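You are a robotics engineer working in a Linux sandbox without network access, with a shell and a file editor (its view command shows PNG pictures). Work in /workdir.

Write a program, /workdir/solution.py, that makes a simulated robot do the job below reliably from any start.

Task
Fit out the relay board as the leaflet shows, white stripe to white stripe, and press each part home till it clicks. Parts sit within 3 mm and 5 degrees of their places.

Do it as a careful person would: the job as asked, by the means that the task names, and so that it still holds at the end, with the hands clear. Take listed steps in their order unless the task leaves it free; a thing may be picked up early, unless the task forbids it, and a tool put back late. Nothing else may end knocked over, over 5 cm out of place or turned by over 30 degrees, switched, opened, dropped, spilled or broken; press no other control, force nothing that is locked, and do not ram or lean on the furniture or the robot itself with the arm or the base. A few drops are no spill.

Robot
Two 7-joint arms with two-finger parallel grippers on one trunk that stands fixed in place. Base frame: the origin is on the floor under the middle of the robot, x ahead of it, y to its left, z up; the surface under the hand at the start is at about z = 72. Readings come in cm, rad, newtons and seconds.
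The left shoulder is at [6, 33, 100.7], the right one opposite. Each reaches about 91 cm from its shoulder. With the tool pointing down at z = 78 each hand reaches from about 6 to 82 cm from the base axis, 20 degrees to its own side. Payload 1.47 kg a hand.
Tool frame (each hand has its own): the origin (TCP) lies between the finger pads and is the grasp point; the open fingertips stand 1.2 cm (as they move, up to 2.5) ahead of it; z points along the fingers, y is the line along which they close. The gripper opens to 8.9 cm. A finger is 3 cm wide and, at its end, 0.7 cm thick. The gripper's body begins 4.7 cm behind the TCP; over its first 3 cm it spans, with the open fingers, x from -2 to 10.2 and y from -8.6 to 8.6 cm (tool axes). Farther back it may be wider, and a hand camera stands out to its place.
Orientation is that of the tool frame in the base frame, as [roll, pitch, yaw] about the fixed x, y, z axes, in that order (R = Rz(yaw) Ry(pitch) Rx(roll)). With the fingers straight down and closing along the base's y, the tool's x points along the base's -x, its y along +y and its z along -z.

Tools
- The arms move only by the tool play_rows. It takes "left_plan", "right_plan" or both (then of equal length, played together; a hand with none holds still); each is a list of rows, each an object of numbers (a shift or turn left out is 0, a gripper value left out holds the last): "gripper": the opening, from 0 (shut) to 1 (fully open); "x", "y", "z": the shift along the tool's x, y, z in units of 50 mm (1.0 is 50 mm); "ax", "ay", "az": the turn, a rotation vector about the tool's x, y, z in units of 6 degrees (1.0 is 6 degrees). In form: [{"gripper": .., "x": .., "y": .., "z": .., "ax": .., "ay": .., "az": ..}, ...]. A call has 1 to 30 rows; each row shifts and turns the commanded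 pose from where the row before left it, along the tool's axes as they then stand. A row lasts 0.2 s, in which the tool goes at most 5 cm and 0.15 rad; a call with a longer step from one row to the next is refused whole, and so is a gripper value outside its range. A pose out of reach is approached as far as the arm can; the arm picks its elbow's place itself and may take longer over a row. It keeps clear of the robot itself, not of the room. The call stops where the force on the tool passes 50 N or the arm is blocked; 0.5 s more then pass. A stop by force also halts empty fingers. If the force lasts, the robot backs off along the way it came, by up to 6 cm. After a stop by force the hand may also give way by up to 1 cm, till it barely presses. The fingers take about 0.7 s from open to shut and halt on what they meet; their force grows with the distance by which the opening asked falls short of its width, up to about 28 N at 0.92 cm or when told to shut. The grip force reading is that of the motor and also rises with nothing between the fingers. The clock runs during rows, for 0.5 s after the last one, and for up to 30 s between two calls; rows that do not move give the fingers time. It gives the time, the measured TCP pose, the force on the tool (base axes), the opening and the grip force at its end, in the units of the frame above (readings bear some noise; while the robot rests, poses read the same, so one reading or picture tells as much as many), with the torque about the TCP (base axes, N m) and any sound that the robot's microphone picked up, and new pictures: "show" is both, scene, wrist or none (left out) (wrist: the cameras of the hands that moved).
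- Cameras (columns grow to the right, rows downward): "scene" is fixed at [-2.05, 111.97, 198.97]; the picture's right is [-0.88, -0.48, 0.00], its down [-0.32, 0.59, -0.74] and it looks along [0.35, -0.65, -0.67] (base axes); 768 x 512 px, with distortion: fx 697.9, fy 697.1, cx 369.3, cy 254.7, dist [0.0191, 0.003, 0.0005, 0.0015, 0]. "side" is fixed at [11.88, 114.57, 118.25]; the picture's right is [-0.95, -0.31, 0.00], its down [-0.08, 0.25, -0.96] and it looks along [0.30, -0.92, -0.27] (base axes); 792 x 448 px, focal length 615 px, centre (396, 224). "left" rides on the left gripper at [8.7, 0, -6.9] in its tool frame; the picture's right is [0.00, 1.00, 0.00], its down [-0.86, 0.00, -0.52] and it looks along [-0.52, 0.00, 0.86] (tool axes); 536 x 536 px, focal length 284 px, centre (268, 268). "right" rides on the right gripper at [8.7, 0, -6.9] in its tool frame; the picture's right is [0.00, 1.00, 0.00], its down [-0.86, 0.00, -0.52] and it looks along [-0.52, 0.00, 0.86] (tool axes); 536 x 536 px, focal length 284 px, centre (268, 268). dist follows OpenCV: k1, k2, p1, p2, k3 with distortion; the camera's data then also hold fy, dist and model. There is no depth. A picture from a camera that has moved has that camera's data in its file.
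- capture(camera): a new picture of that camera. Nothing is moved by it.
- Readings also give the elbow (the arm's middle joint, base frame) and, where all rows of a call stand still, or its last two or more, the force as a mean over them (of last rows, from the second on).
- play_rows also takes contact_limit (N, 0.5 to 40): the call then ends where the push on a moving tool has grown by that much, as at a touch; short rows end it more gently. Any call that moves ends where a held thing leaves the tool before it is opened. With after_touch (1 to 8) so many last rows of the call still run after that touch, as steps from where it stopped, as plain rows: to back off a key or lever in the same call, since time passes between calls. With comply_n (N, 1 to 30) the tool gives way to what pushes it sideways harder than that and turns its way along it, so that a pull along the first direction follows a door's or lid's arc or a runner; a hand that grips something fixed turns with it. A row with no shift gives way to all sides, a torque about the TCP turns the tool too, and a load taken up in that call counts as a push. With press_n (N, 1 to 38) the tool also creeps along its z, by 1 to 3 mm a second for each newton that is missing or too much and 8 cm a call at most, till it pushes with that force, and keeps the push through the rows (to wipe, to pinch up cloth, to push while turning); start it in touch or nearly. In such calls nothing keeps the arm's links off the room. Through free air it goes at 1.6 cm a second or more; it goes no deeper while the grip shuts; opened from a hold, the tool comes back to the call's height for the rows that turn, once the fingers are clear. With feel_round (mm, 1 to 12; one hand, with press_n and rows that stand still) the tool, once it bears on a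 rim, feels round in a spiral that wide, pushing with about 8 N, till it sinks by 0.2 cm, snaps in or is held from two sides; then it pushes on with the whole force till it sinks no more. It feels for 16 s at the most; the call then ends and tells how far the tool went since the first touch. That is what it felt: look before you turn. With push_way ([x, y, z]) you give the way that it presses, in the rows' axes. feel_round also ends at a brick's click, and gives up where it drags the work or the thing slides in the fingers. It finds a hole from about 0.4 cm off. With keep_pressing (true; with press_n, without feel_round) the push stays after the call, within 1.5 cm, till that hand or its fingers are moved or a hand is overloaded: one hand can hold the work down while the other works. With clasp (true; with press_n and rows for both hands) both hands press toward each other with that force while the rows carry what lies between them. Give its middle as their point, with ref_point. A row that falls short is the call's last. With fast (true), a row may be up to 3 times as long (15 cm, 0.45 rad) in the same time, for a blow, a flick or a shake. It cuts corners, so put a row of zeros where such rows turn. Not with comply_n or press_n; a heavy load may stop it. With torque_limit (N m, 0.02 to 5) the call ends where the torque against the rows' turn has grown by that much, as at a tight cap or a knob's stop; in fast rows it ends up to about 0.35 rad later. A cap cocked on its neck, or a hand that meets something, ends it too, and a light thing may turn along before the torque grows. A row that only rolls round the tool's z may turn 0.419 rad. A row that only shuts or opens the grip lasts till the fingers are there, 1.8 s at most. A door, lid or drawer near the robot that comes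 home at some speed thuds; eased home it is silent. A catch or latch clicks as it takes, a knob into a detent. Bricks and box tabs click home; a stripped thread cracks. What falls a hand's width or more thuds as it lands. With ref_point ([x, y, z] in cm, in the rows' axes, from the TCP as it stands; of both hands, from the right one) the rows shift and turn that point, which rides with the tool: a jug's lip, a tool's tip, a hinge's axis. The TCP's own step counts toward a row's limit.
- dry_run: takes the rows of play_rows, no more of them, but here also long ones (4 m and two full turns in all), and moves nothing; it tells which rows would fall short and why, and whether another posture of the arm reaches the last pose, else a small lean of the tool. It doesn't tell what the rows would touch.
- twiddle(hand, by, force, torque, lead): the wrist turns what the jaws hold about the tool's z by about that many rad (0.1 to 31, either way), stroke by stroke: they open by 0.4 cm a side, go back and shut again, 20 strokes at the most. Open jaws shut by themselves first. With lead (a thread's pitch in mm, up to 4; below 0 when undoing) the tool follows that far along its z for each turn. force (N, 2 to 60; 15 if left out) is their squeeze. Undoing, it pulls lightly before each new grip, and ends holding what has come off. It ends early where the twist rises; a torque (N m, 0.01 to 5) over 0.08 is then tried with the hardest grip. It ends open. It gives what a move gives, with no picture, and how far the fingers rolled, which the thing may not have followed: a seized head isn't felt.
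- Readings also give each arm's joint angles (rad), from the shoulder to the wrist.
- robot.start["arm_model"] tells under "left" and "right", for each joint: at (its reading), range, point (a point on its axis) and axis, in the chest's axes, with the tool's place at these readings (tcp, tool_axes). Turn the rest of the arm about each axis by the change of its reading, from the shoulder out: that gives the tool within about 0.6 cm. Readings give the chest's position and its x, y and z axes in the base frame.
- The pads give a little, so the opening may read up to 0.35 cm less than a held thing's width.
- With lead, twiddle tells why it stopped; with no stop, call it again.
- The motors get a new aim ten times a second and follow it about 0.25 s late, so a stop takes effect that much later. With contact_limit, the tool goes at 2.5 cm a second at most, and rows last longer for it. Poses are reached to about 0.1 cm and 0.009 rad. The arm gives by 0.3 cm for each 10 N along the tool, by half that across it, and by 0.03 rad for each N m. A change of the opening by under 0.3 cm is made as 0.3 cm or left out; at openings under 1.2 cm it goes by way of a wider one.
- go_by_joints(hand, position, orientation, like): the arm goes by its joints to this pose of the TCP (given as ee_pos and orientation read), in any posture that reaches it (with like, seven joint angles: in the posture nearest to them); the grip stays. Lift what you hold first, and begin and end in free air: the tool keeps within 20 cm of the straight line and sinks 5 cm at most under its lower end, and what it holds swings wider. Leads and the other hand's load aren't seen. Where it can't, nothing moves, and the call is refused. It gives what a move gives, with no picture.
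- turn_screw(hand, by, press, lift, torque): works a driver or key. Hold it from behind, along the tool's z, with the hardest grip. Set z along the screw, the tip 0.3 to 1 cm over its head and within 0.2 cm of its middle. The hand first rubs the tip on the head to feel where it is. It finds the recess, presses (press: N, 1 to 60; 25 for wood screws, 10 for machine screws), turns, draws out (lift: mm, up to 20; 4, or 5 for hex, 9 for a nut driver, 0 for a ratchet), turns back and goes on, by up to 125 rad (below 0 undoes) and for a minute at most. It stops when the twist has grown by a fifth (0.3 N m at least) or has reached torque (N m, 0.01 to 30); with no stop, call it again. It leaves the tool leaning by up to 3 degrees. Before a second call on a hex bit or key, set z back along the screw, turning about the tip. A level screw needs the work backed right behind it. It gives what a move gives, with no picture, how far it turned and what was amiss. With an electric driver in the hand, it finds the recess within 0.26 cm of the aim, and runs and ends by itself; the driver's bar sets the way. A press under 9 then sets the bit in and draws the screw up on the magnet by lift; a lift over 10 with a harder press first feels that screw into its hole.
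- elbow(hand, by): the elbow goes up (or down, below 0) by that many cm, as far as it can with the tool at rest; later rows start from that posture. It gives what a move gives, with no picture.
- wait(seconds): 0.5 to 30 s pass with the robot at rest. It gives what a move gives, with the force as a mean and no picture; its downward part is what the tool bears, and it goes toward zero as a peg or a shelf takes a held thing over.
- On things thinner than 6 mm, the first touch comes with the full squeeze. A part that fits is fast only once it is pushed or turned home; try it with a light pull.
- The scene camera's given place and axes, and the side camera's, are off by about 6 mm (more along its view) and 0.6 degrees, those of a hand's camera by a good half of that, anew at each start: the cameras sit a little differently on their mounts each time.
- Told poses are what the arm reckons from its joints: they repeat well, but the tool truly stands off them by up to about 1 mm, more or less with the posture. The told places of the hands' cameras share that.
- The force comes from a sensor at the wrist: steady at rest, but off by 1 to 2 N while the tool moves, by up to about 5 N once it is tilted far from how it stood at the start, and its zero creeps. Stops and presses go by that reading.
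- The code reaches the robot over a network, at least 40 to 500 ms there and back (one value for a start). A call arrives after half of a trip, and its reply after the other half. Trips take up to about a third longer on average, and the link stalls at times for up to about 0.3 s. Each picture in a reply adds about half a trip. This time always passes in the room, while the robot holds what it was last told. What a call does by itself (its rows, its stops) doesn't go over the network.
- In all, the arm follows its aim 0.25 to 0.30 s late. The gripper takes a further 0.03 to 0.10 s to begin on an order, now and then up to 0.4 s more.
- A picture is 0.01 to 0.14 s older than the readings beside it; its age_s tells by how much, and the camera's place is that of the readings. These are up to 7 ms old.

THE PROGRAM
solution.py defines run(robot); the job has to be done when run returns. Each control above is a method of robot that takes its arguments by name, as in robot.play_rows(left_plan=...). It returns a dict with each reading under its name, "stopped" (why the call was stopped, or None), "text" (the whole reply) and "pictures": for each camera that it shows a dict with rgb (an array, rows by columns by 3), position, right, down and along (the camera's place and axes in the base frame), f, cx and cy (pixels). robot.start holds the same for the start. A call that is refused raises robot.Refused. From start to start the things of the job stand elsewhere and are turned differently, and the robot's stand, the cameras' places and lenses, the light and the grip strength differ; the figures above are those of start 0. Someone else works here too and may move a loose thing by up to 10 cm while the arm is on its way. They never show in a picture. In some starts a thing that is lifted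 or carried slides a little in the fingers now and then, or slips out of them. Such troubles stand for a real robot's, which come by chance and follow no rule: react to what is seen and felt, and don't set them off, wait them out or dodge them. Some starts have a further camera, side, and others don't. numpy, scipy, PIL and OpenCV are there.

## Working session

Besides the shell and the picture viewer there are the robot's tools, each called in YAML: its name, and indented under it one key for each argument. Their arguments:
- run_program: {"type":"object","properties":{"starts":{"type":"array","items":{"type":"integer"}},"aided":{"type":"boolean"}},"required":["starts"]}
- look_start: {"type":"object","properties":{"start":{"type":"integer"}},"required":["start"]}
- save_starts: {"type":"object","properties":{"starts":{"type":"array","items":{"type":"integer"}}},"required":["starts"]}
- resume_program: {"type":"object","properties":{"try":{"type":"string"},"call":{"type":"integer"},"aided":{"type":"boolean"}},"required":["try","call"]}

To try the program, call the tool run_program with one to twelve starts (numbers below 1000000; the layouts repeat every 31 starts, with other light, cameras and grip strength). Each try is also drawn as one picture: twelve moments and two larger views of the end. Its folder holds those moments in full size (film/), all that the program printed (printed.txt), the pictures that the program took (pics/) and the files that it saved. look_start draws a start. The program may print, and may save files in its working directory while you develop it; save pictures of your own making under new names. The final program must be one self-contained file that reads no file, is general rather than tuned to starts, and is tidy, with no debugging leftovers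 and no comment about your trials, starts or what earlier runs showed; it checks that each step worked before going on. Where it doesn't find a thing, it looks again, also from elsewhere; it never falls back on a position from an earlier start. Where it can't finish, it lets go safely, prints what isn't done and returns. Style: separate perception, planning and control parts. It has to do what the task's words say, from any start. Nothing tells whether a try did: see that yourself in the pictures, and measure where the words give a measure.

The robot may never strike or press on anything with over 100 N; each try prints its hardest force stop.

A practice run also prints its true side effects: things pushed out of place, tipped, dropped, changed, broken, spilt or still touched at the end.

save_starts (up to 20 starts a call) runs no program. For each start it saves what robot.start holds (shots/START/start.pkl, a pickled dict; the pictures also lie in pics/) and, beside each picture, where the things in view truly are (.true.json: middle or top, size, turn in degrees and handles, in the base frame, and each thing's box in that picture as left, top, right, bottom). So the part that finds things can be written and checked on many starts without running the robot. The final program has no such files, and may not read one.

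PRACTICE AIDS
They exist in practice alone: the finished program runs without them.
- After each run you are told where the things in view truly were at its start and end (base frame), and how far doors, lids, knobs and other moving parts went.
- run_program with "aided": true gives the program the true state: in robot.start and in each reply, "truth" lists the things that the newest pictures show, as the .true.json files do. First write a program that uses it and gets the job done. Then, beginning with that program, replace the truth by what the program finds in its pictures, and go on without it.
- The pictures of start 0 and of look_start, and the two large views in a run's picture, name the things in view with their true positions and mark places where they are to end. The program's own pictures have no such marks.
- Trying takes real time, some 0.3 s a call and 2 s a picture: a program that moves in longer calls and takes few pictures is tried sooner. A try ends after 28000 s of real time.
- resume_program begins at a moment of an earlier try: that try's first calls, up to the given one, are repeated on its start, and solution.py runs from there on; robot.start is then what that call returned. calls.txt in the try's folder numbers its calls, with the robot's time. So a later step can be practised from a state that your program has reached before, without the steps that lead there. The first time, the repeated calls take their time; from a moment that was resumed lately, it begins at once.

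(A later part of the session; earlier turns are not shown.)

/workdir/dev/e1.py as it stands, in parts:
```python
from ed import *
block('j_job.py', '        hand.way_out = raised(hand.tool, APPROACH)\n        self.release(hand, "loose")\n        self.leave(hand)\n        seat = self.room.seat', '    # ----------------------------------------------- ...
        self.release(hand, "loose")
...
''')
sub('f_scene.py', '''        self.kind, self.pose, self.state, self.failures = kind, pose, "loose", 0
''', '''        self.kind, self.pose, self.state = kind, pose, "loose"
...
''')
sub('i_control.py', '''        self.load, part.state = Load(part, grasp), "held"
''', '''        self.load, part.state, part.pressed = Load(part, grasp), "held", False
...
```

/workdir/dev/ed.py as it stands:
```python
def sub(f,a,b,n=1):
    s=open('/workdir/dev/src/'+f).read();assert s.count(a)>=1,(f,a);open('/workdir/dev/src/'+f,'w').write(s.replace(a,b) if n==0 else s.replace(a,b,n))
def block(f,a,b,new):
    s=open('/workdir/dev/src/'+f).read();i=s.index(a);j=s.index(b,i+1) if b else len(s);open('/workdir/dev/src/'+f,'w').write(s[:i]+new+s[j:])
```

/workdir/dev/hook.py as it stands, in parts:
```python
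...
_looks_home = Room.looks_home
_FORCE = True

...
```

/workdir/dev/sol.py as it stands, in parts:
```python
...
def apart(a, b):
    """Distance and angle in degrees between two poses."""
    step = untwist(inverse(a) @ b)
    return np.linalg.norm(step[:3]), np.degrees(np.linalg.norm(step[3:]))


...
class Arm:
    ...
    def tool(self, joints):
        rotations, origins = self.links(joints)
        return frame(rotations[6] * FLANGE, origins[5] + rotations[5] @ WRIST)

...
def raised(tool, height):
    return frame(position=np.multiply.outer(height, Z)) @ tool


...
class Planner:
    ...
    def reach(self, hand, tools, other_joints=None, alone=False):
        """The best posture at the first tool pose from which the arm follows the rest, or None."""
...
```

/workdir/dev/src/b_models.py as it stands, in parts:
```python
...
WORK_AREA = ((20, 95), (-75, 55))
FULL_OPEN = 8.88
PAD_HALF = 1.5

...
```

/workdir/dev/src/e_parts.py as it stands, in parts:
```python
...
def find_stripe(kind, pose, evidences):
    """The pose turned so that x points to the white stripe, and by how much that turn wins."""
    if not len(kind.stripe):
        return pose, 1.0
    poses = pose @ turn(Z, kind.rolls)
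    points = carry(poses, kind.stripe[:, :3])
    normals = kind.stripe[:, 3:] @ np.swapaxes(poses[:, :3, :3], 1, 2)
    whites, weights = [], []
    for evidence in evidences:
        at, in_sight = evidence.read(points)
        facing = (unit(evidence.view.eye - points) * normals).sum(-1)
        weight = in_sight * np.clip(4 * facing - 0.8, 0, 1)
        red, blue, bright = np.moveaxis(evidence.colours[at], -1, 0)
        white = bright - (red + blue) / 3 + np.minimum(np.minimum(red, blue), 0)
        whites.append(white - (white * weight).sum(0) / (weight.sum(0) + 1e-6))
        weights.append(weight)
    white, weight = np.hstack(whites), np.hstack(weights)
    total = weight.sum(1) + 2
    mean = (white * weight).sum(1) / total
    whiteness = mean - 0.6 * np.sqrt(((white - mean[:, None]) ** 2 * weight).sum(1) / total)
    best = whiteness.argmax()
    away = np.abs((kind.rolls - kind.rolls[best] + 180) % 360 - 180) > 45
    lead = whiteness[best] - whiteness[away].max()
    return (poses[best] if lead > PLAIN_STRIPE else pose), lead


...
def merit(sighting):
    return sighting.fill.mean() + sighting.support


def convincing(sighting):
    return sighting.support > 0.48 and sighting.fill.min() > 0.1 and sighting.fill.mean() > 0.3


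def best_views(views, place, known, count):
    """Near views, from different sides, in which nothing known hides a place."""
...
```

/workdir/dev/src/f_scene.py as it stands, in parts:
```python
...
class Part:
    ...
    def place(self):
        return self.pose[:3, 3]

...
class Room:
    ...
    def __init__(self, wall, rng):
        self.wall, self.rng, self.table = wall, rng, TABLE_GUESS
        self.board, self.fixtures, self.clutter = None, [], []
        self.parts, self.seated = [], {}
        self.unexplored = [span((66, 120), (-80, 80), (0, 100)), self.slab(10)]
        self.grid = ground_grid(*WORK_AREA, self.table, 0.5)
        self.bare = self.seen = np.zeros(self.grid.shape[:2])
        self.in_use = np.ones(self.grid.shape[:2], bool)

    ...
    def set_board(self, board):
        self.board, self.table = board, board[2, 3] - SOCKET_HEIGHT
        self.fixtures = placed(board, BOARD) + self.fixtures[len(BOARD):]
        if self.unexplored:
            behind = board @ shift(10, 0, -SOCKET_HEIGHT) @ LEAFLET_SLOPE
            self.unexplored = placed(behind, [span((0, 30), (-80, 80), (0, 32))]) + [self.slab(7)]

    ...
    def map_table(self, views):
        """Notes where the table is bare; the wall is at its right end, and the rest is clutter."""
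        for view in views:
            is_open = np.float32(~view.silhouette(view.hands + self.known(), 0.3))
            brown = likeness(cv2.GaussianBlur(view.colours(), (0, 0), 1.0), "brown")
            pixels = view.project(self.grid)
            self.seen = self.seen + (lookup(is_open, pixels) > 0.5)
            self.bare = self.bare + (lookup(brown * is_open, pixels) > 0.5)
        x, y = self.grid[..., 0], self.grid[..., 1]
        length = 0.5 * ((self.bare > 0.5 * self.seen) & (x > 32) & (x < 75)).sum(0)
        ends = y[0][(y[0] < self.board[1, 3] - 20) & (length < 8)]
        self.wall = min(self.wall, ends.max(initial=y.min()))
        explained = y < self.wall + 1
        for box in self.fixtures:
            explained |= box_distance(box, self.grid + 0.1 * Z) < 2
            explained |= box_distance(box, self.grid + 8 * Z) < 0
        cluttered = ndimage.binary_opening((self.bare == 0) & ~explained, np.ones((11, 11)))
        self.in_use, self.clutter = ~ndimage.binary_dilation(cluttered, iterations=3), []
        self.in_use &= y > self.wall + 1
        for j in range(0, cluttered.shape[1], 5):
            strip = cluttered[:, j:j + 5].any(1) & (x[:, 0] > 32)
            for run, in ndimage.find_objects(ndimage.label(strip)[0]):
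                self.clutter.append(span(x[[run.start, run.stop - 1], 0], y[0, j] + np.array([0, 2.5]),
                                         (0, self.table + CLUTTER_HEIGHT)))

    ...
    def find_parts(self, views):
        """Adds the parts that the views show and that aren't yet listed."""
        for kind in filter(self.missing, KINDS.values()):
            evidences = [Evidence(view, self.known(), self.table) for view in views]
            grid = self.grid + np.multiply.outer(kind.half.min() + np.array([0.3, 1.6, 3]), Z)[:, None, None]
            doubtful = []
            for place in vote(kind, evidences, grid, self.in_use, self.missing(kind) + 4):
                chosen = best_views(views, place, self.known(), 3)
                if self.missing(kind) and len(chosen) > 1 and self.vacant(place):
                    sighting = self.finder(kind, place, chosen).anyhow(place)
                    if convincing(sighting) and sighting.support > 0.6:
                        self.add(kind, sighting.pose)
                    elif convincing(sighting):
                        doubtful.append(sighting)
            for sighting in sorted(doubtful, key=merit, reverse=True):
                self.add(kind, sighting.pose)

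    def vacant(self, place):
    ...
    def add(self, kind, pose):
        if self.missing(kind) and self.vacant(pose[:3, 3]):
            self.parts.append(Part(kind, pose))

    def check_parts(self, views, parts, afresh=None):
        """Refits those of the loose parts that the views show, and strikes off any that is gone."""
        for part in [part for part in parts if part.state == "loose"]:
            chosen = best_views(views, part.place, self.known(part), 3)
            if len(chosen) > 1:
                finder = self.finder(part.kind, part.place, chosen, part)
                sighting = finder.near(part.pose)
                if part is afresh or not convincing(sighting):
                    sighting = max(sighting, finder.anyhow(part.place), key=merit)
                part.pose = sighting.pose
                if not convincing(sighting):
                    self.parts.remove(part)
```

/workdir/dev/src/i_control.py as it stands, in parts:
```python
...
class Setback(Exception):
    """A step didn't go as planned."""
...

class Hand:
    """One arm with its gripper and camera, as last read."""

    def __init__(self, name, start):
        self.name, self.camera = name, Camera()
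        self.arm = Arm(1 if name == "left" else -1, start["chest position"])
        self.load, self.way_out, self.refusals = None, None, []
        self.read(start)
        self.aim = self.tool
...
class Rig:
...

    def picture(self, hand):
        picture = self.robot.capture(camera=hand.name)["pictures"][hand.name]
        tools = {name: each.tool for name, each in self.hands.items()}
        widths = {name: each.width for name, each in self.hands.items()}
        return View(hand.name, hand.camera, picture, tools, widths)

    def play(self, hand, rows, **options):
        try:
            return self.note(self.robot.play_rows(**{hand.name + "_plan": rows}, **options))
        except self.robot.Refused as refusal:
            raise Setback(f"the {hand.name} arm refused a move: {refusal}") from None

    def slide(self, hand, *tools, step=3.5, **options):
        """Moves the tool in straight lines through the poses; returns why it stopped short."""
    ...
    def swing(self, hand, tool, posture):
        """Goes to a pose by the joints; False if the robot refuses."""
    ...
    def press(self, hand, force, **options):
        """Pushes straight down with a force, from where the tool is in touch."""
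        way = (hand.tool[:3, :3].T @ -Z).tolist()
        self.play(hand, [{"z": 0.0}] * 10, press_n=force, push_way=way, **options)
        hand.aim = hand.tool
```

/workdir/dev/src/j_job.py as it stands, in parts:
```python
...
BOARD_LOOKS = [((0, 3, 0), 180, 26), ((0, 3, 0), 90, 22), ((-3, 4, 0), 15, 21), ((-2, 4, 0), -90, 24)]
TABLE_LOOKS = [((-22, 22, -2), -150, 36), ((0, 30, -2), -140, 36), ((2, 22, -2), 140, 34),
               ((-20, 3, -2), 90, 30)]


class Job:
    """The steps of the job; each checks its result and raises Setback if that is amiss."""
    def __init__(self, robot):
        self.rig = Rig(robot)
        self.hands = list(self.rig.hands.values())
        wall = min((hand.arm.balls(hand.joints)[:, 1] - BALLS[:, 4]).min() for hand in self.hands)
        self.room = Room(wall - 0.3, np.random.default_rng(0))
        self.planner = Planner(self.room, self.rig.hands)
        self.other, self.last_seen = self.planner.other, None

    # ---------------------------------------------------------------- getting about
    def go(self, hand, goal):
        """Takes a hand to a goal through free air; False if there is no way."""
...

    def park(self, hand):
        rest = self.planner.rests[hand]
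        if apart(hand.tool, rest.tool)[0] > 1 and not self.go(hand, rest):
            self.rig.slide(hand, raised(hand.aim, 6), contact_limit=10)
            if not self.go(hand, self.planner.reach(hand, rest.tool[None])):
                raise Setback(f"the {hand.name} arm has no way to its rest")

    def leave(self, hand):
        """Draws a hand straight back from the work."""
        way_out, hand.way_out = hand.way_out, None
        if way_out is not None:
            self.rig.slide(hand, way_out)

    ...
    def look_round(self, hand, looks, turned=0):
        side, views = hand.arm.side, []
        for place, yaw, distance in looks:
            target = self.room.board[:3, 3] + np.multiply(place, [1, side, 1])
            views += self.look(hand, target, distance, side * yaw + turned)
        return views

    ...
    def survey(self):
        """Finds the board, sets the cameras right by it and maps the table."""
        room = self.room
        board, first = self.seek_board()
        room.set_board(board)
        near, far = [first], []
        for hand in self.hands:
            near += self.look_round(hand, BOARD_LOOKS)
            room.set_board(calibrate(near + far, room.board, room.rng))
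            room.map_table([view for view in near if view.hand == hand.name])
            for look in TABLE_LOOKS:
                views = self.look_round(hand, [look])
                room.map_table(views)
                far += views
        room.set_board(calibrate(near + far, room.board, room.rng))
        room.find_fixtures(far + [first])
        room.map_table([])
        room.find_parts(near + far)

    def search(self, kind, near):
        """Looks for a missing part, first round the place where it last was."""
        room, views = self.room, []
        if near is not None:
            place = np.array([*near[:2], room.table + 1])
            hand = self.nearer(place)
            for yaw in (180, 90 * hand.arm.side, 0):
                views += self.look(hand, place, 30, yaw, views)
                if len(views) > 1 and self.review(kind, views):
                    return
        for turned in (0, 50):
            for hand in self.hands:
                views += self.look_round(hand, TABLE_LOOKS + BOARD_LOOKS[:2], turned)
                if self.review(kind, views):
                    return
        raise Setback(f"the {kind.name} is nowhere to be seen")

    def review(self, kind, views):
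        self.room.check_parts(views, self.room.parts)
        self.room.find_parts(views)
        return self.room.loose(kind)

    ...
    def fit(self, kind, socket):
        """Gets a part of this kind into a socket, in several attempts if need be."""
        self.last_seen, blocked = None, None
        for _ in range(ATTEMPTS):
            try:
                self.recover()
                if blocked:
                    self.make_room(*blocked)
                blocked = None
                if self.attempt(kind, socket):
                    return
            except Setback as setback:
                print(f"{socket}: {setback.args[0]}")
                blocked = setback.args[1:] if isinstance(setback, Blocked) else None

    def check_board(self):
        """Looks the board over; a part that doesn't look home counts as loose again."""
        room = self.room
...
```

```bash
cd /workdir/dev; cat > e2.py <<'EOF'
from ed import *
sub('i_control.py','''    def picture(self, hand):
        picture = self.robot.capture(camera=hand.name)["pictures"][hand.name]
        tools''','''    def picture(self, hand, reply=None):
        """A view of the hand's camera, from a reply or newly taken."""
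        picture = (reply or self.robot.capture(camera=hand.name))["pictures"][hand.name]
        tools''')
sub('i_control.py','''        self.play(hand, [{"z": 0.0}] * 10, press_n=force, push_way=way, **options)
        hand.aim = hand.tool
''','''        stopped = self.play(hand, [{"z": 0.0}] * 10, press_n=force, push_way=way, **options)
        hand.aim = hand.tool
        if not stopped:
            # A push leaves the commanded pose beyond the tool; this brings it back.
            self.swing(hand, hand.tool, hand.joints)
''')
sub('j_job.py','''        self.other, self.last_seen = self.planner.other, None
''','''        self.other, self.last_seen, self.searches = self.planner.other, None, 0
        self.start_views = [self.rig.picture(hand, robot.start) for hand in self.hands]
''')
block('j_job.py','    def park(self, hand):','    def leave','''    def park(self, hand):
        """Takes a hand out of the way, if there is room for that."""
        rest = self.planner.rests[hand]
        if apart(hand.tool, rest.tool)[0] > 1 and not self.go(hand, rest):
            if hand.tool[2, 3] < rest.tool[2, 3]:
                self.rig.slide(hand, raised(hand.aim, 6), contact_limit=10)
            self.go(hand, self.planner.reach(hand, rest.tool[None]))

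''')
sub('j_job.py','''        room.set_board(board)
        near, far''','''        room.set_board(board)
        room.map_table(self.start_views + [first])
        near, far''')
sub('j_job.py','''        for turned in (0, 50):
            for hand in self.hands:
                views += self.look_round(hand, TABLE_LOOKS + BOARD_LOOKS[:2], turned)
                if self.review(kind, views):
                    return
        raise Setback(f"the {kind.name} is nowhere to be seen")
''','''        for looks in (TABLE_LOOKS + BOARD_LOOKS[:2], CLOSE_LOOKS):
            self.searches += 1
            for hand in self.hands:
                views += self.look_round(hand, looks, 50 * (self.searches % 3 - 1))
                if self.review(kind, views):
                    return
        raise Lost(f"the {kind.name} is nowhere to be seen")
''')
sub('j_job.py','''               ((-20, 3, -2), 90, 30)]
''','''               ((-20, 3, -2), 90, 30)]
CLOSE_LOOKS = [((x, y, -2), yaw, 24) for x, y in ((-24, 8), (-20, 30), (0, 34), (12, 20), (-2, 18), (4, 5))
               for yaw in (140, -140)]
''')
sub('i_control.py','''class Hand:''','''class Lost(Setback):
    """A search has found nothing."""


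class Hand:''')
sub('j_job.py','''                blocked = setback.args[1:] if isinstance(setback, Blocked) else None
''','''                blocked = setback.args[1:] if isinstance(setback, Blocked) else None
                if isinstance(setback, Lost):
                    return
''')
sub('e_parts.py','''def convincing(sighting):
    return sighting.support > 0.48 and sighting.fill.min() > 0.1 and sighting.fill.mean() > 0.3
''','''def convincing(sighting):
    """Whether the outline fits, and either the paint or the stripe shows plainly."""
    painted = sighting.fill.min() > 0.1 and sighting.fill.mean() > 0.3
    return sighting.support > (0.48 if painted else 0.6 if sighting.stripe > 0.45 else 0.75)
''')
sub('e_parts.py','''        return pose, 1.0
''','''        return pose, 0.0
''')
sub('f_scene.py','''        self.in_use &= y > self.wall + 1
''','''        self.in_use &= (y > self.wall + 1) & (y < self.board[1, 3] + PARTS_RANGE)
''')
sub('b_models.py','''FULL_OPEN = 8.88
''','''PARTS_RANGE = 50.0
FULL_OPEN = 8.88
''')
sub('f_scene.py','''        self.parts, self.seated = [], {}
''','''        self.parts, self.seated, self.struck_off = [], {}, []
''')
sub('f_scene.py','''            for sighting in sorted(doubtful, key=merit, reverse=True):
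                self.add(kind, sighting.pose)
''','''            for sighting in sorted(doubtful, key=self.promise, reverse=True):
                self.add(kind, sighting.pose)

    def promise(self, sighting):
        """A sighting's merit, less for each time that a part was struck off at its place."""
        return merit(sighting) - sum(apart(pose, sighting.pose)[0] < 3 for pose in self.struck_off)
''')
sub('f_scene.py','''                if not convincing(sighting):
                    self.parts.remove(part)
''','''                if not convincing(sighting):
                    self.parts.remove(part)
                    self.struck_off.append(part.pose)
''')
EOF
python e2.py; grep -n "stripe" src/*.py | grep -v "^src/b_" ; sed -i 's/_FORCE = True/_FORCE = False/' hook.py; python build.py dev; cat src/c_vision.py src/d_room.py
```

```text
src/e_parts.py:141:def find_stripe(kind, pose, evidences):
src/e_parts.py:142:    """The pose turned so that x points to the white stripe, and by how much that turn wins."""
src/e_parts.py:143:    if not len(kind.stripe):
src/e_parts.py:146:    points = carry(poses, kind.stripe[:, :3])
src/e_parts.py:147:    normals = kind.stripe[:, 3:] @ np.swapaxes(poses[:, :3, :3], 1, 2)
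src/e_parts.py:167:Sighting = namedtuple("Sighting", "pose fill support stripe")
src/e_parts.py:192:            pose, stripe = find_stripe(self.kind, pose, self.evidences)
src/e_parts.py:195:        return Sighting(pose, fill, support, stripe)
src/e_parts.py:224:    """Whether the outline fits, and either the paint or the stripe shows plainly."""
src/e_parts.py:226:    return sighting.support > (0.48 if painted else 0.6 if sighting.stripe > 0.45 else 0.75)
src/h_plan.py:42:    """The grasp from above, with the camera turned by roll from the stripe."""
# ======================================================================================
# Perception: pictures and edge fitting
# ======================================================================================


PALM_ROW = 450
# A paint's direction among the tints (red against green, blue against green), and its depth.
PAINTS = {"red": ((0.99, -0.15), 0.45, 9), "blue": ((-0.62, 0.78), 0.22, 9),
          "yellow": ((0.15, -0.99), 0.48, 9), "green": ((-0.84, -0.54), 0.22, 9),
          "brown": ((0.74, -0.67), 0.09, 0.55)}


class Camera:
    """A wrist camera: the correction of its told place, and the tint it gives to grey things."""

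    def __init__(self):
        self.mount = np.eye(4)
        self.tint = np.zeros(3, np.float32)


class View:
    """One wrist picture, with the hands as they stood when it was taken."""

    def __init__(self, hand, camera, picture, tools, widths):
        self.hand, self.camera, self.raw, self.tool = hand, camera, picture["rgb"], tools[hand]
        axes = np.c_[picture["right"], picture["down"], picture["along"]]
        self.told = frame(Rotation.from_matrix(axes).as_matrix(), picture["position"])
        self.focal = picture["f"]
        self.centre = np.array([picture["cx"], picture["cy"]]) - 0.5
        self.size = np.array([self.raw.shape[1], PALM_ROW])
        self.hands = placed(tools[hand], finger_boxes(widths[hand]))
        self.hands += placed(tools[OTHER[hand]], hand_boxes(widths[OTHER[hand]]))

    @property
    def pose(self):
        return self.told @ self.camera.mount

    @property
    def eye(self):
        return self.pose[:3, 3]

    def pixels(self, seen):
        """Where points given in the camera's frame fall in the picture."""
        return self.centre + self.focal * seen[..., :2] / np.maximum(seen[..., 2:], 0.3)

    def project(self, points):
        return self.pixels(carry(inverse(self.pose), points))

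    def at_depth(self, seen, expected, doubt=np.inf):
        """A seen point, slid along its ray by up to doubt to the distance of an expected one."""
        ray = unit(seen - self.eye)
        return seen + ray * np.clip((expected - seen) @ ray, -doubt, doubt)

    def inside(self, pixels, margin=0):
        return ((pixels >= margin) & (pixels < self.size - margin)).all(-1)

    def colours(self):
        """Red and blue against green, and brightness, all on a log scale."""
        smooth = cv2.GaussianBlur(self.raw[:PALM_ROW].astype(np.float32), (0, 0), 0.8)
        red, green, blue = cv2.split(np.log(smooth + 6))
        return np.dstack([red - green, blue - green, (red + green + blue) / 3]) - self.camera.tint

    def silhouette(self, boxes, grow=0.0):
        """Mask of the pixels that the boxes cover."""
        canvas = np.zeros(self.size[::-1], np.uint8)
        for box in placed(inverse(self.pose), boxes, grow):
            seen = box_skin(box, 6.0)
            corners = self.pixels(seen[seen[:, 2] > 0.5])
            if len(corners) > 2:
                hull = cv2.convexHull(np.clip(corners * 8, -3e4, 3e4).astype(np.int32))
                cv2.fillConvexPoly(canvas, hull, 1, shift=3)
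        return canvas > 0


def lookup(image, pixels, smooth=cv2.INTER_LINEAR):
    """An image's values at the given pixels; zero outside."""
    flat = pixels.reshape(len(pixels), -1, 2).astype(np.float32)
    return cv2.remap(image, flat, None, smooth).reshape(pixels.shape[:-1] + image.shape[2:])


def likeness(colours, paint):
    """How well colours suit a paint, from 0 to 1."""
    red, blue = colours[..., 0], colours[..., 1]
    if paint == "grey":
        return np.clip((0.27 - np.hypot(red, blue)) / 0.13, 0, 1)
    (a, b), least, most = PAINTS[paint]
    depth, aside = a * red + b * blue, np.abs(a * blue - b * red)
    margin = np.min([depth - least, most - depth, 0.07 + 0.35 * depth - aside], 0)
    return np.clip(0.5 + margin / 0.1, 0, 1)


def find_edges(view, pixels, along, sign, reach):
    """Offset and strength of the best edge across each given bit of outline."""
    across = np.c_[along[:, 1], -along[:, 0]]
    steps = np.arange(-reach - 1.5, reach + 1.51, 0.25)
    line = pixels[:, None] + steps[:, None] * across[:, None]
    image = view.raw.astype(np.float32)
    profile = sum(lookup(image, line + k * along[:, None], cv2.INTER_CUBIC) for k in (-1, 0, 1)) / 3
    slope = 4 * ndimage.gaussian_filter1d(profile, 2.5, axis=1, order=1)
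    height = np.where(sign[:, None] == 0, np.linalg.norm(slope, axis=2),
                      np.maximum(0, slope.sum(2) / 1.73 * sign[:, None]))
    middle, steps = height[:, 1:-1], steps[1:-1]
    peak = (middle > height[:, :-2]) & (middle >= height[:, 2:]) & (np.abs(steps) <= reach)
    merit = np.where(peak, np.sqrt(middle) * np.exp(-(steps / reach) ** 2), 0)
    best, rows = merit.argmax(1), np.arange(len(pixels))
    a, b, c = (height[rows, best + k] for k in range(3))
    offset = steps[best] + 0.125 * (a - c) / np.minimum(a - 2 * b + c, -1e-6)
    contrast = b / (3.0 + 0.04 * profile[rows, best + 1].mean(1))
    return across, offset, np.where(merit.max(1) > 0, np.clip(contrast - 0.5, 0, 1), 0)


def edge_equations(view, pose, outline, reach):
    """For each bit of outline in view: its change with the pose, its offset and its weight."""
    seen_from = inverse(view.pose) @ pose
    seen = carry(seen_from, outline[:, :3])
    pixels = view.pixels(seen)
    along = view.pixels(seen + 0.01 * outline[:, 3:6] @ seen_from[:3, :3].T) - pixels
    usable = view.inside(pixels, reach + 3) & (seen[:, 2] > 2)
    usable &= np.linalg.norm(along, axis=1) * seen[:, 2] > 0.002 * view.focal
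    if not usable.any():
        return np.zeros((0, 6)), np.zeros((0, 2)), np.zeros(0), np.zeros(0)
    outline, seen, pixels, along = outline[usable], seen[usable], pixels[usable], unit(along[usable])
    across, offset, weight = find_edges(view, pixels, along, outline[:, 6], reach)
    ray = np.c_[across, -(across * seen[:, :2]).sum(1) / seen[:, 2]] * view.focal / seen[:, 2:]
    push = ray @ seen_from[:3, :3]
    change = np.c_[push, np.cross(outline[:, :3], push)]
    return change, across * view.focal / seen[:, 2:], offset, weight


Fit = namedtuple("Fit", "pose information support")


def fit_edges(pose, views, outline_of, reaches, leeway, play=0.04):
    """Moves a model till its outline lies on the pictures' edges.

    outline_of(view, pose) gives the bits in sight. leeway is how far the pose may be off, as six
    numbers; play is how far each picture's told place may be. support is the share of the
    outline that ends on an edge.
    """
    first, slips = pose, np.zeros(2 * len(views))
    prior = 1 / np.r_[leeway, np.full(len(slips), play if len(views) > 1 else 1e-4)] ** 2
    for reach in reaches:
        blocks = []
        for i, view in enumerate(views):
            change, slide, offset, weight = edge_equations(view, pose, outline_of(view, pose), reach)
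            spread = np.zeros((len(offset), len(slips)))
            spread[:, 2 * i:2 * i + 2] = slide
            blocks.append(np.c_[change, spread, offset, weight])
        table = np.concatenate(blocks)
        change, offset, weight = table[:, :-2], table[:, -2], table[:, -1]
        gone = np.r_[untwist(inverse(first) @ pose), np.zeros(len(slips))]
        step = np.r_[np.zeros(6), slips]
        for scale in np.geomspace(reach, max(0.4, reach / 4), 4):
            trust = weight / (1 + ((offset - change @ step) / scale) ** 2) ** 2 / 0.7 ** 2
            information = change.T @ (change * trust[:, None]) + np.diag(prior)
            step = np.linalg.solve(information, change.T @ (trust * offset) - prior * gone)
        pose, slips = pose @ twist(step[:6]), step[6:]
    hits = weight * np.exp(-((offset - change @ step) / 0.9) ** 2)
    return Fit(pose, information[:6, :6], hits.sum() / max(len(hits), 20))


def ground_grid(x, y, z, pitch):
    axes = np.meshgrid(np.arange(*x, pitch), np.arange(*y, pitch), indexing="ij")
    return np.stack(np.broadcast_arrays(*axes, z), -1)


# ======================================================================================
# Perception: the board, the cameras' true places and the rest of the table
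# ======================================================================================


def pattern_score(views, pattern, blur):
    """A function that tells how well poses of a pattern match the views, up to about 1.

    A pattern has rows of a point, how green it is and how much brighter than its surroundings.
    """
    cues = []
    for view in views:
        red, blue, bright = cv2.split(view.colours())
        is_open = np.float32(~view.silhouette(view.hands, 0.15))
        green = np.clip(8 * np.minimum(-red - 0.11, 0.05 - blue), -1, 1)
        around = [cv2.GaussianBlur(layer, (0, 0), 4 * blur) for layer in (bright * is_open, is_open)]
        brighter = np.clip(2 * (bright - around[0] / (around[1] + 1e-3)), -1, 1)
        cues.append(cv2.GaussianBlur(np.dstack([green * is_open, brighter * is_open]), (0, 0), blur))

    def score(poses):
        points = carry(poses, pattern[:, :3])
        seen = sum(lookup(cue, view.project(points)) for view, cue in zip(views, cues))
        return (seen * pattern[:, 3:]).sum((1, 2)) / np.abs(pattern[:, 3:]).sum() / len(views)

    return score


def board_pattern():
    flat = ground_grid((-9.0, 9.6), (-13.5, 13.6), PCB_LEVEL, 0.9).reshape(-1, 3)
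    off_socket = np.min([box_distance(b, flat) for b in BOARD[2:]], 0) > 0.6
    on_pcb = box_distance(BOARD[1], flat) < 0.01
    rows = [np.c_[flat, 2.0 * on_pcb - 1, 0 * on_pcb][off_socket]]
    for name, (x, y) in SOCKETS.items():
        for dx, dy in itertools.product((-1.446, -0.7, 0.6, 1.446), (-1.1, -0.4, 0.4, 1.1)):
            bright = 2 * np.sign(dx) if abs(dx) > 1 and name != "FUSE" else 0
            rows.append([[x + dx, y + dy, 0, -2, bright]])
    return np.concatenate(rows)


def rim_pattern(inside, outside):
    """The pattern of a bright thing on the table, from points in and round its outline."""
    return np.concatenate([np.c_[points, np.tile([0, sign / len(points)], (len(points), 1))]
                           for points, sign in ((inside, 1), (outside, -1))])


def fit_board(view, pose, reaches, cover=()):
    """The board's pose as one picture shows it; cover lists boxes that may stand in the way."""
    def outline_of(view, pose):
        boxes = placed(pose, BOARD[2:], -0.02) + placed(np.eye(4), view.hands + list(cover), 0.15)
        return BOARD_OUTLINE[~hidden(carry(pose, BOARD_OUTLINE[:, :3]), view.eye, boxes)]

    return fit_edges(pose, [view], outline_of, reaches, [1, 1, 1, 0.02, 0.02, 0.05])


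def sight_board(view, guesses, spread, rng):
    """The fit of the board near the best of the guesses, or None."""
    score = pattern_score([view], board_pattern(), 1.5)
    pose, match = max((climb(score, guess[None], spread, rng) for guess in guesses),
                      key=lambda found: found[1])
    fit = fit_board(view, pose, (4, 3, 2, 1.5))
    return fit if match > 0.25 and fit.support > 0.5 else None


def find_board(view, rng):
    """The board's pose from one picture, or None."""
    grid = ground_grid(*WORK_AREA, TABLE_GUESS + SOCKET_HEIGHT + PCB_LEVEL, 0.5)
    green = likeness(view.colours(), "green")
    share = ndimage.uniform_filter(lookup(green, view.project(grid)), 32)
    for _ in range(3):
        x, y, _ = grid[np.unravel_index(share.argmax(), share.shape)]
        guesses = shift(x, y, TABLE_GUESS + SOCKET_HEIGHT) @ turn(Z, np.arange(0, 360, 90))
        fit = sight_board(view, guesses, [1.5, 2.5, 0.2, 0, 0, 0.25], rng)
        if fit:
            return fit.pose
        share[np.hypot(grid[..., 0] - x, grid[..., 1] - y) < 12] = 0
    return None


def sight_fingers(views):
    """The fit of a hand's open fingers in the mean of its pictures, which blurs all else."""
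    mean = copy.copy(views[0])
    mean.raw = np.mean([view.raw for view in views], 0)
    leeway = [1, 1, 1, 0.03, 0.03, 0.03]
    return fit_edges(mean.tool, [mean], lambda view, pose: pad_outline(), (7, 4, 2), leeway)


def calibrate(views, board, rng):
    """Sets the cameras' mounts and tints from their views of the board; returns its pose."""
    sightings, cameras = [], {view.hand: view.camera for view in views}

    def note(view, fit, truly):
        seen = inverse(view.pose) @ fit.pose
        lever = np.eye(6)
        lever[:3, 3:] = np.cross(np.eye(3), inverse(seen)[:3, 3])
        arm_error = lever @ np.diag([0.04] * 3 + [0.001] * 3) ** 2 @ lever.T
        weight = np.linalg.cholesky(np.linalg.inv(np.linalg.inv(fit.information) + arm_error)).T
        sightings.append((view, seen, weight, truly))

    def unpack(x):
        return shift(x[:3]) @ turn(Z, np.degrees(x[3])), dict(zip(cameras, twist(x[4:].reshape(-1, 6))))

    def misfit(x):
        board, mounts = unpack(x)
        rows = [weight @ untwist(inverse(view.told @ mounts[view.hand] @ seen) @ truly(board))
                for view, seen, weight, truly in sightings]
        play = x[4:].reshape(-1, 6) / ([0.4] * 3 + [0.007] * 3)
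        return np.r_[np.ravel(rows), play.ravel(), (x[2] - SOCKET_HEIGHT - TABLE_GUESS) / 0.04]

    for hand, camera in cameras.items():
        own, greys = [view for view in views if view.hand == hand], []
        fingers = sight_fingers(own)
        if fingers.support > 0.7:
            note(own[0], fingers, lambda board, tool=own[0].tool: tool)
        for view in own:
            fit = sight_board(view, [board], [0.5, 0.5, 0.3, 0, 0, 0.01], rng)
            if fit:
                note(view, fit, lambda board: board)
                tops = view.project(carry(fit.pose, np.array([(x - 1.2, y - 1, 0) for x, y in SOCKETS.values()])))
                greys += list(lookup(view.colours(), tops[None])[0, view.inside(tops, 3)])
        if greys:
            camera.tint = camera.tint + np.float32(np.median(greys, 0) * [1, 1, 0])
    start = np.r_[untwist(board)[[0, 1, 2, 5]], np.zeros(6 * len(cameras))]
    board, mounts = unpack(least_squares(misfit, start, loss="soft_l1", f_scale=2).x)
    for hand, camera in cameras.items():
        camera.mount = mounts[hand]
    return board


def find_leaflet(views, board, rng):
    """The pose of the leaflet that stands behind the board."""
    def border(grow):
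        foot = [(-min(grow, 0), y, 0) for y in np.linspace(-19, 19, 14)]
        sides = [(0, side * (21 + grow), z) for side in (1, -1) for z in np.linspace(1.5, 9, 7)]
        points = carry(LEAFLET_SLOPE, np.array([(0, y, x) for x, y, _ in foot] + sides))
        points[:len(foot), 0] -= max(grow, 0)
        return points

    score = pattern_score(views, rim_pattern(border(-0.6), border(0.8)), 2.0)
    places = ground_grid((9, 24), (-18, 18), -SOCKET_HEIGHT, 1.0).reshape(-1, 3)
    guesses = board @ frame(position=places)
    return climb(score, guesses, [0.8, 2, 0, 0, 0, 0.06], rng)[0]


def find_holders(views, board, rng):
    """The poses of the white blocks on both sides of the board."""
    x, y, top = HOLDER.half * [1, 1, 2]
    inside = rectangle((0.7 - x, x - 0.7), (0.7 - y, y - 0.7), top, 1.5)[:, :3]
    outside = rectangle((-x - 1.3, x + 1.3), (-y - 1.3, y + 1.3), 0.5, 1.5)[:, :3]
    score = pattern_score(views, rim_pattern(inside, outside), 3.0)
    outline = rectangle((-x, x), (-y, y), top, 0.7)
    outline = np.c_[outline, np.ones(len(outline))]

    def outline_of(view, pose):
        return outline[~hidden(carry(pose, outline[:, :3]), view.eye, view.hands)]

    holders = []
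    for across in ((16, 34), (-34, -16)):
        places = ground_grid((-14, 6), across, -SOCKET_HEIGHT, 1.5).reshape(-1, 3)
        guesses = board @ frame(position=places)
        pose, _ = climb(score, guesses, [1, 1, 0, 0, 0, 0.15], rng)
        fit = fit_edges(pose, views, outline_of, (6, 3, 2), [1, 1, 1e-3, 1e-4, 1e-4, 0.1])
        if fit.support > 0.4:
            holders.append(fit.pose)
    return holders
```

run_program:
  starts: [4,8,9,11,13,19]
  aided: true

```text
start 4: the program ran to its end; ended at 1397 s after 597 calls; force stops 0; side effects: none; picture: runs/019_start4/film.png
truly, at the start (base frame, cm): red relay middle [52.6, -14.9, 73.7], turned 179.0 degrees; blue relay middle [37.9, 13.0, 73.4], turned -174.0 degrees; blue relay middle [43.8, 1.8, 73.4], turned 37.0 degrees; blue relay middle [72.4, -21.8, 73.4], turned -10.0 degrees; terminal block middle [52.6, 34.0, 72.7], turned 137.0 degrees; yellow fuse middle [73.7, 26.5, 72.5], turned 14.0 degrees; large capacitor middle [52.8, -40.7, 73.5], turned -34.0 degrees; left parts holder middle [58.0, 20.5, 72.8], turned -90.0 degrees; right parts holder middle [58.0, -24.5, 72.8], turned -90.0 degrees; new coil middle [56.5, 42.5, 74.5], turned -65.0 degrees; filament spool middle [87.5, -37.5, 75.2], turned -90.0 degrees
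truly, at the end (base frame, cm): red relay middle [64.5, 6.1, 75.5], turned -90.0 degrees; blue relay middle [64.5, -10.2, 75.6], turned -90.0 degrees; blue relay middle [64.5, 0.7, 75.5], turned -90.0 degrees; blue relay middle [64.5, -4.6, 75.5], turned -90.0 degrees; terminal block middle [57.9, 4.8, 75.2], turned -90.0 degrees; yellow fuse middle [73.7, 26.5, 72.5], turned 14.0 degrees; large capacitor middle [57.9, -8.8, 76.1], turned -90.0 degrees; new coil middle [56.5, 42.5, 74.5], turned -65.0 degrees; right parts holder middle [58.0, -24.5, 72.8], turned -90.0 degrees; left parts holder middle [58.0, 20.5, 72.8], turned -90.0 degrees; star knob middle [56.2, 65.0, 80.3], turned -90.0 degrees; coil clamp middle [61.5, 65.0, 79.9], turned -90.0 degrees
FUSE: the fuse isn't where it was
FUSE: the fuse isn't where it was
FUSE: the fuse isn't where it was
FUSE: the fuse isn't where it was
FUSE: the fuse isn't where it was
FUSE: the fuse isn't where it was
FUSE: the fuse isn't where it was
FUSE: the fuse isn't where it was
FUSE: the fuse isn't where it was
FUSE: the fuse isn't where it was
FUSE: the fuse isn't where it was
FUSE: the fuse isn't where it was
4700 uF: the capacitor doesn't look home in 4700 uF
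4700 uF: the capacitor isn't where it was
4700 uF: the capacitor is nowhere to be seen
FUSE: the fuse isn't where it was
FUSE: the fuse isn't where it was
FUSE: the fuse isn't where it was
FUSE: the fuse isn't where it was
FUSE: the fuse isn't where it was
FUSE: the fuse isn't where it was
FUSE: the fuse isn't where it was
FUSE: the fuse isn't where it was
FUSE: the fuse isn't where it was
FUSE: the fuse isn't where it was
FUSE: the fuse isn't where it was
FUSE: the fuse isn't where it was
4700 uF: the capacitor is nowhere to be seen
Not done: fuse into FUSE
Not done: capacitor into 4700 uF

start 8: the program ran to its end; ended at 617 s after 310 calls; force stops 0; side effects: none; picture: runs/019_start8/film.png
truly, at the start (base frame, cm): red relay middle [63.1, -45.7, 73.4], turned 179.0 degrees; blue relay middle [56.1, 28.8, 73.4], turned 79.0 degrees; blue relay middle [41.5, 22.1, 73.4], turned 6.0 degrees; blue relay middle [68.8, -29.0, 73.4], turned 98.0 degrees; terminal block middle [45.5, 6.7, 72.7], turned 104.0 degrees; yellow fuse middle [73.2, 18.7, 72.5], turned 18.0 degrees; large capacitor middle [42.5, -9.0, 73.5], turned -179.0 degrees; left parts holder middle [58.0, 15.5, 72.8], turned -90.0 degrees; right parts holder middle [58.0, -29.5, 72.8], turned -90.0 degrees; new coil middle [56.5, 37.5, 74.5], turned -65.0 degrees
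truly, at the end (base frame, cm): red relay middle [64.5, 1.1, 75.5], turned -90.0 degrees; blue relay middle [64.5, -9.7, 75.5], turned -90.0 degrees; blue relay middle [64.5, -15.0, 75.5], turned -90.0 degrees; blue relay middle [64.5, -4.2, 75.5], turned -90.0 degrees; terminal block middle [57.9, -0.2, 75.2], turned -89.0 degrees; yellow fuse middle [57.9, -6.9, 75.2], turned -90.0 degrees; large capacitor middle [57.9, -13.8, 76.1], turned -90.0 degrees; new coil middle [56.5, 37.5, 74.5], turned -65.0 degrees; right parts holder middle [58.0, -29.5, 72.8], turned -90.0 degrees; left parts holder middle [58.0, 15.5, 72.8], turned -90.0 degrees; star knob middle [56.2, 60.0, 80.3], turned -90.0 degrees; coil clamp middle [61.5, 60.0, 79.9], turned -90.0 degrees; burnt coil middle [61.5, 60.0, 76.1], turned -90.0 degrees; star knob middle [66.8, 60.0, 80.3], turned -90.0 degrees
MAIN: the fingers missed the red relay
MAIN: the red relay isn't where it was
All parts are pressed home.

start 9: the program ran to its end; ended at 549 s after 289 calls; force stops 0; side effects: none; picture: runs/019_start9/film.png
truly, at the start (base frame, cm): red relay middle [71.4, -38.6, 73.4], turned -158.0 degrees; blue relay middle [47.5, 11.0, 73.4], turned -121.0 degrees; blue relay middle [46.2, 32.5, 73.4], turned 109.0 degrees; blue relay middle [52.5, -3.6, 73.4], turned -168.0 degrees; terminal block middle [49.5, 2.2, 72.7], turned 172.0 degrees; yellow fuse middle [66.4, 10.6, 73.0], turned 179.0 degrees; large capacitor middle [70.3, -14.9, 73.9], turned -177.0 degrees; right parts holder middle [63.0, -24.5, 72.8], turned -90.0 degrees; left parts holder middle [63.0, 20.5, 72.8], turned -90.0 degrees; new coil middle [61.5, 42.5, 74.5], turned -65.0 degrees
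truly, at the end (base frame, cm): red relay middle [69.5, 6.1, 75.5], turned -90.0 degrees; blue relay middle [69.5, -4.7, 75.5], turned -90.0 degrees; blue relay middle [69.5, -10.1, 75.5], turned -90.0 degrees; blue relay middle [69.5, 0.7, 75.5], turned -90.0 degrees; terminal block middle [62.9, 4.8, 75.2], turned -90.0 degrees; yellow fuse middle [62.9, -2.0, 75.2], turned -90.0 degrees; large capacitor middle [62.9, -8.8, 76.1], turned -90.0 degrees; new coil middle [61.5, 42.5, 74.5], turned -65.0 degrees; right parts holder middle [63.0, -24.5, 72.8], turned -90.0 degrees; left parts holder middle [63.0, 20.5, 72.8], turned -90.0 degrees; star knob middle [61.2, 65.0, 80.3], turned -90.0 degrees
24 V IN: the fingers missed the terminal block
24 V IN: the terminal block isn't where it was
All parts are pressed home.

start 11: the program ran to its end; ended at 621 s after 324 calls; force stops 0; side effects: none; picture: runs/019_start11/film.png
truly, at the start (base frame, cm): red relay middle [50.9, -12.6, 73.4], turned -42.0 degrees; blue relay middle [39.3, 25.1, 73.4], turned 45.0 degrees; blue relay middle [46.6, -3.7, 73.4], turned 73.0 degrees; blue relay middle [47.2, -23.1, 73.4], turned 155.0 degrees; terminal block middle [47.9, 9.4, 72.7], turned 134.0 degrees; yellow fuse middle [40.8, 1.4, 72.5], turned -93.0 degrees; large capacitor middle [61.4, -39.9, 73.5], turned 88.0 degrees; right parts holder middle [58.0, -24.5, 72.8], turned -90.0 degrees; left parts holder middle [58.0, 20.5, 72.8], turned -90.0 degrees
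truly, at the end (base frame, cm): red relay middle [64.5, 6.1, 75.5], turned -90.0 degrees; blue relay middle [64.5, -4.7, 75.5], turned -90.0 degrees; blue relay middle [64.5, -10.1, 75.5], turned -90.0 degrees; blue relay middle [64.5, 0.8, 75.5], turned -90.0 degrees; terminal block middle [57.9, 4.8, 75.2], turned -90.0 degrees; yellow fuse middle [57.9, -2.0, 75.2], turned -90.0 degrees; large capacitor middle [57.9, -8.8, 76.1], turned -90.0 degrees; new coil middle [56.5, 42.5, 74.5], turned -65.0 degrees; right parts holder middle [58.0, -24.5, 72.8], turned -90.0 degrees; left parts holder middle [58.0, 20.5, 72.8], turned -90.0 degrees
COIL 1: the blue relay slipped out of the left hand
COIL 2: the blue relay didn't click into COIL 2
All parts are pressed home.

start 13: the program ran to its end; ended at 672 s after 311 calls; force stops 1, the hardest at 50 N; side effects: none; picture: runs/019_start13/film.png
truly, at the start (base frame, cm): red relay middle [43.6, -28.2, 73.4], turned 71.0 degrees; blue relay middle [67.6, 17.7, 73.4], turned 76.0 degrees; blue relay middle [44.7, 21.9, 73.4], turned -31.0 degrees; blue relay middle [69.6, -34.1, 73.4], turned -130.0 degrees; terminal block middle [40.6, 7.4, 72.7], turned -77.0 degrees; yellow fuse middle [74.0, 2.6, 72.5], turned -126.0 degrees; large capacitor middle [47.0, -7.4, 73.5], turned -107.0 degrees; left parts holder middle [58.0, 10.5, 72.8], turned -90.0 degrees; new coil middle [56.5, 32.5, 74.5], turned -65.0 degrees; right parts holder middle [58.0, -34.5, 72.8], turned -90.0 degrees; star knob middle [56.2, 55.0, 80.3], turned -90.0 degrees
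truly, at the end (base frame, cm): red relay middle [64.6, -3.9, 75.5], turned -90.0 degrees; blue relay middle [64.5, -14.6, 75.5], turned -90.0 degrees; blue relay middle [64.5, -20.1, 75.5], turned -90.0 degrees; blue relay middle [64.5, -9.3, 75.5], turned -90.0 degrees; terminal block middle [57.9, -5.2, 75.2], turned -90.0 degrees; yellow fuse middle [57.9, -12.0, 75.2], turned -90.0 degrees; large capacitor middle [57.9, -18.8, 76.1], turned -90.0 degrees; new coil middle [56.5, 32.5, 74.5], turned -65.0 degrees; right parts holder middle [58.0, -34.5, 72.8], turned -90.0 degrees; star knob middle [56.2, 55.0, 80.3], turned -90.0 degrees; coil clamp middle [61.5, 55.0, 79.9], turned -90.0 degrees; burnt coil middle [61.5, 55.0, 76.1], turned -90.0 degrees; left parts holder middle [58.0, 10.5, 72.8], turned -90.0 degrees; star knob middle [66.8, 55.0, 80.3], turned -90.0 degrees
COIL 3: the blue relay didn't click into COIL 3
4700 uF: the capacitor slipped out of the left hand
All parts are pressed home.

start 19: the program ran to its end; ended at 0 s after 0 calls; force stops 0; side effects: none; picture: runs/019_start19/film.png
truly, at the start (base frame, cm): red relay middle [46.9, -29.7, 73.4], turned -26.0 degrees; blue relay middle [46.1, 8.2, 73.4], turned -71.0 degrees; blue relay middle [61.0, -20.3, 73.9], turned -90.0 degrees; blue relay middle [72.2, -27.6, 73.4], turned -5.0 degrees; terminal block middle [52.2, -3.4, 73.0], turned -155.0 degrees; yellow fuse middle [38.0, 12.3, 72.5], turned 81.0 degrees; large capacitor middle [41.2, -1.9, 73.5], turned -94.0 degrees; left parts holder middle [58.0, 15.5, 72.8], turned -90.0 degrees; right parts holder middle [58.0, -29.5, 72.8], turned -90.0 degrees; new coil middle [56.5, 37.5, 74.5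], turned -65.0 degrees; leaflet middle [85.2, -2.3, 85.3], turned -87.0 degrees
truly, at the end (base frame, cm): red relay middle [46.9, -29.7, 73.4], turned -26.0 degrees; blue relay middle [46.1, 8.2, 73.4], turned -71.0 degrees; blue relay middle [61.0, -20.3, 73.9], turned -90.0 degrees; blue relay middle [72.2, -27.6, 73.4], turned -5.0 degrees; terminal block middle [52.2, -3.4, 73.0], turned -155.0 degrees; yellow fuse middle [38.0, 12.3, 72.5], turned 81.0 degrees; large capacitor middle [41.2, -1.9, 73.5], turned -94.0 degrees; left parts holder middle [58.0, 15.5, 72.8], turned -90.0 degrees; right parts holder middle [58.0, -29.5, 72.8], turned -90.0 degrees; new coil middle [56.5, 37.5, 74.5], turned -65.0 degrees; leaflet middle [85.2, -2.3, 85.3], turned -87.0 degrees
CRASH  1815, in survey
    board, first = self.seek_board()
                   ~~~~~~~~~~~~~~~^^
  File "solution.py", line 1806, in seek_board
    for view in self.look(hand, np.array([x, y, self.room.table]), 38, yaw):
                ~~~~~~~~~^^^^^^^^^^^^^^^^^^^^^^^^^^^^^^^^^^^^^^^^^^^^^^^^^^
  File "solution.py", line 1788, in look
    self.park(self.other(hand))
    ~~~~~~~~~^^^^^^^^^^^^^^^^^^
  File "solution.py", line 1769, in park
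    if apart(hand.tool, rest.tool)[0] > 1 and not self.go(hand, rest):
                        ^^^^^^^^^
AttributeError: 'NoneType' object has no attribute 'tool'
```

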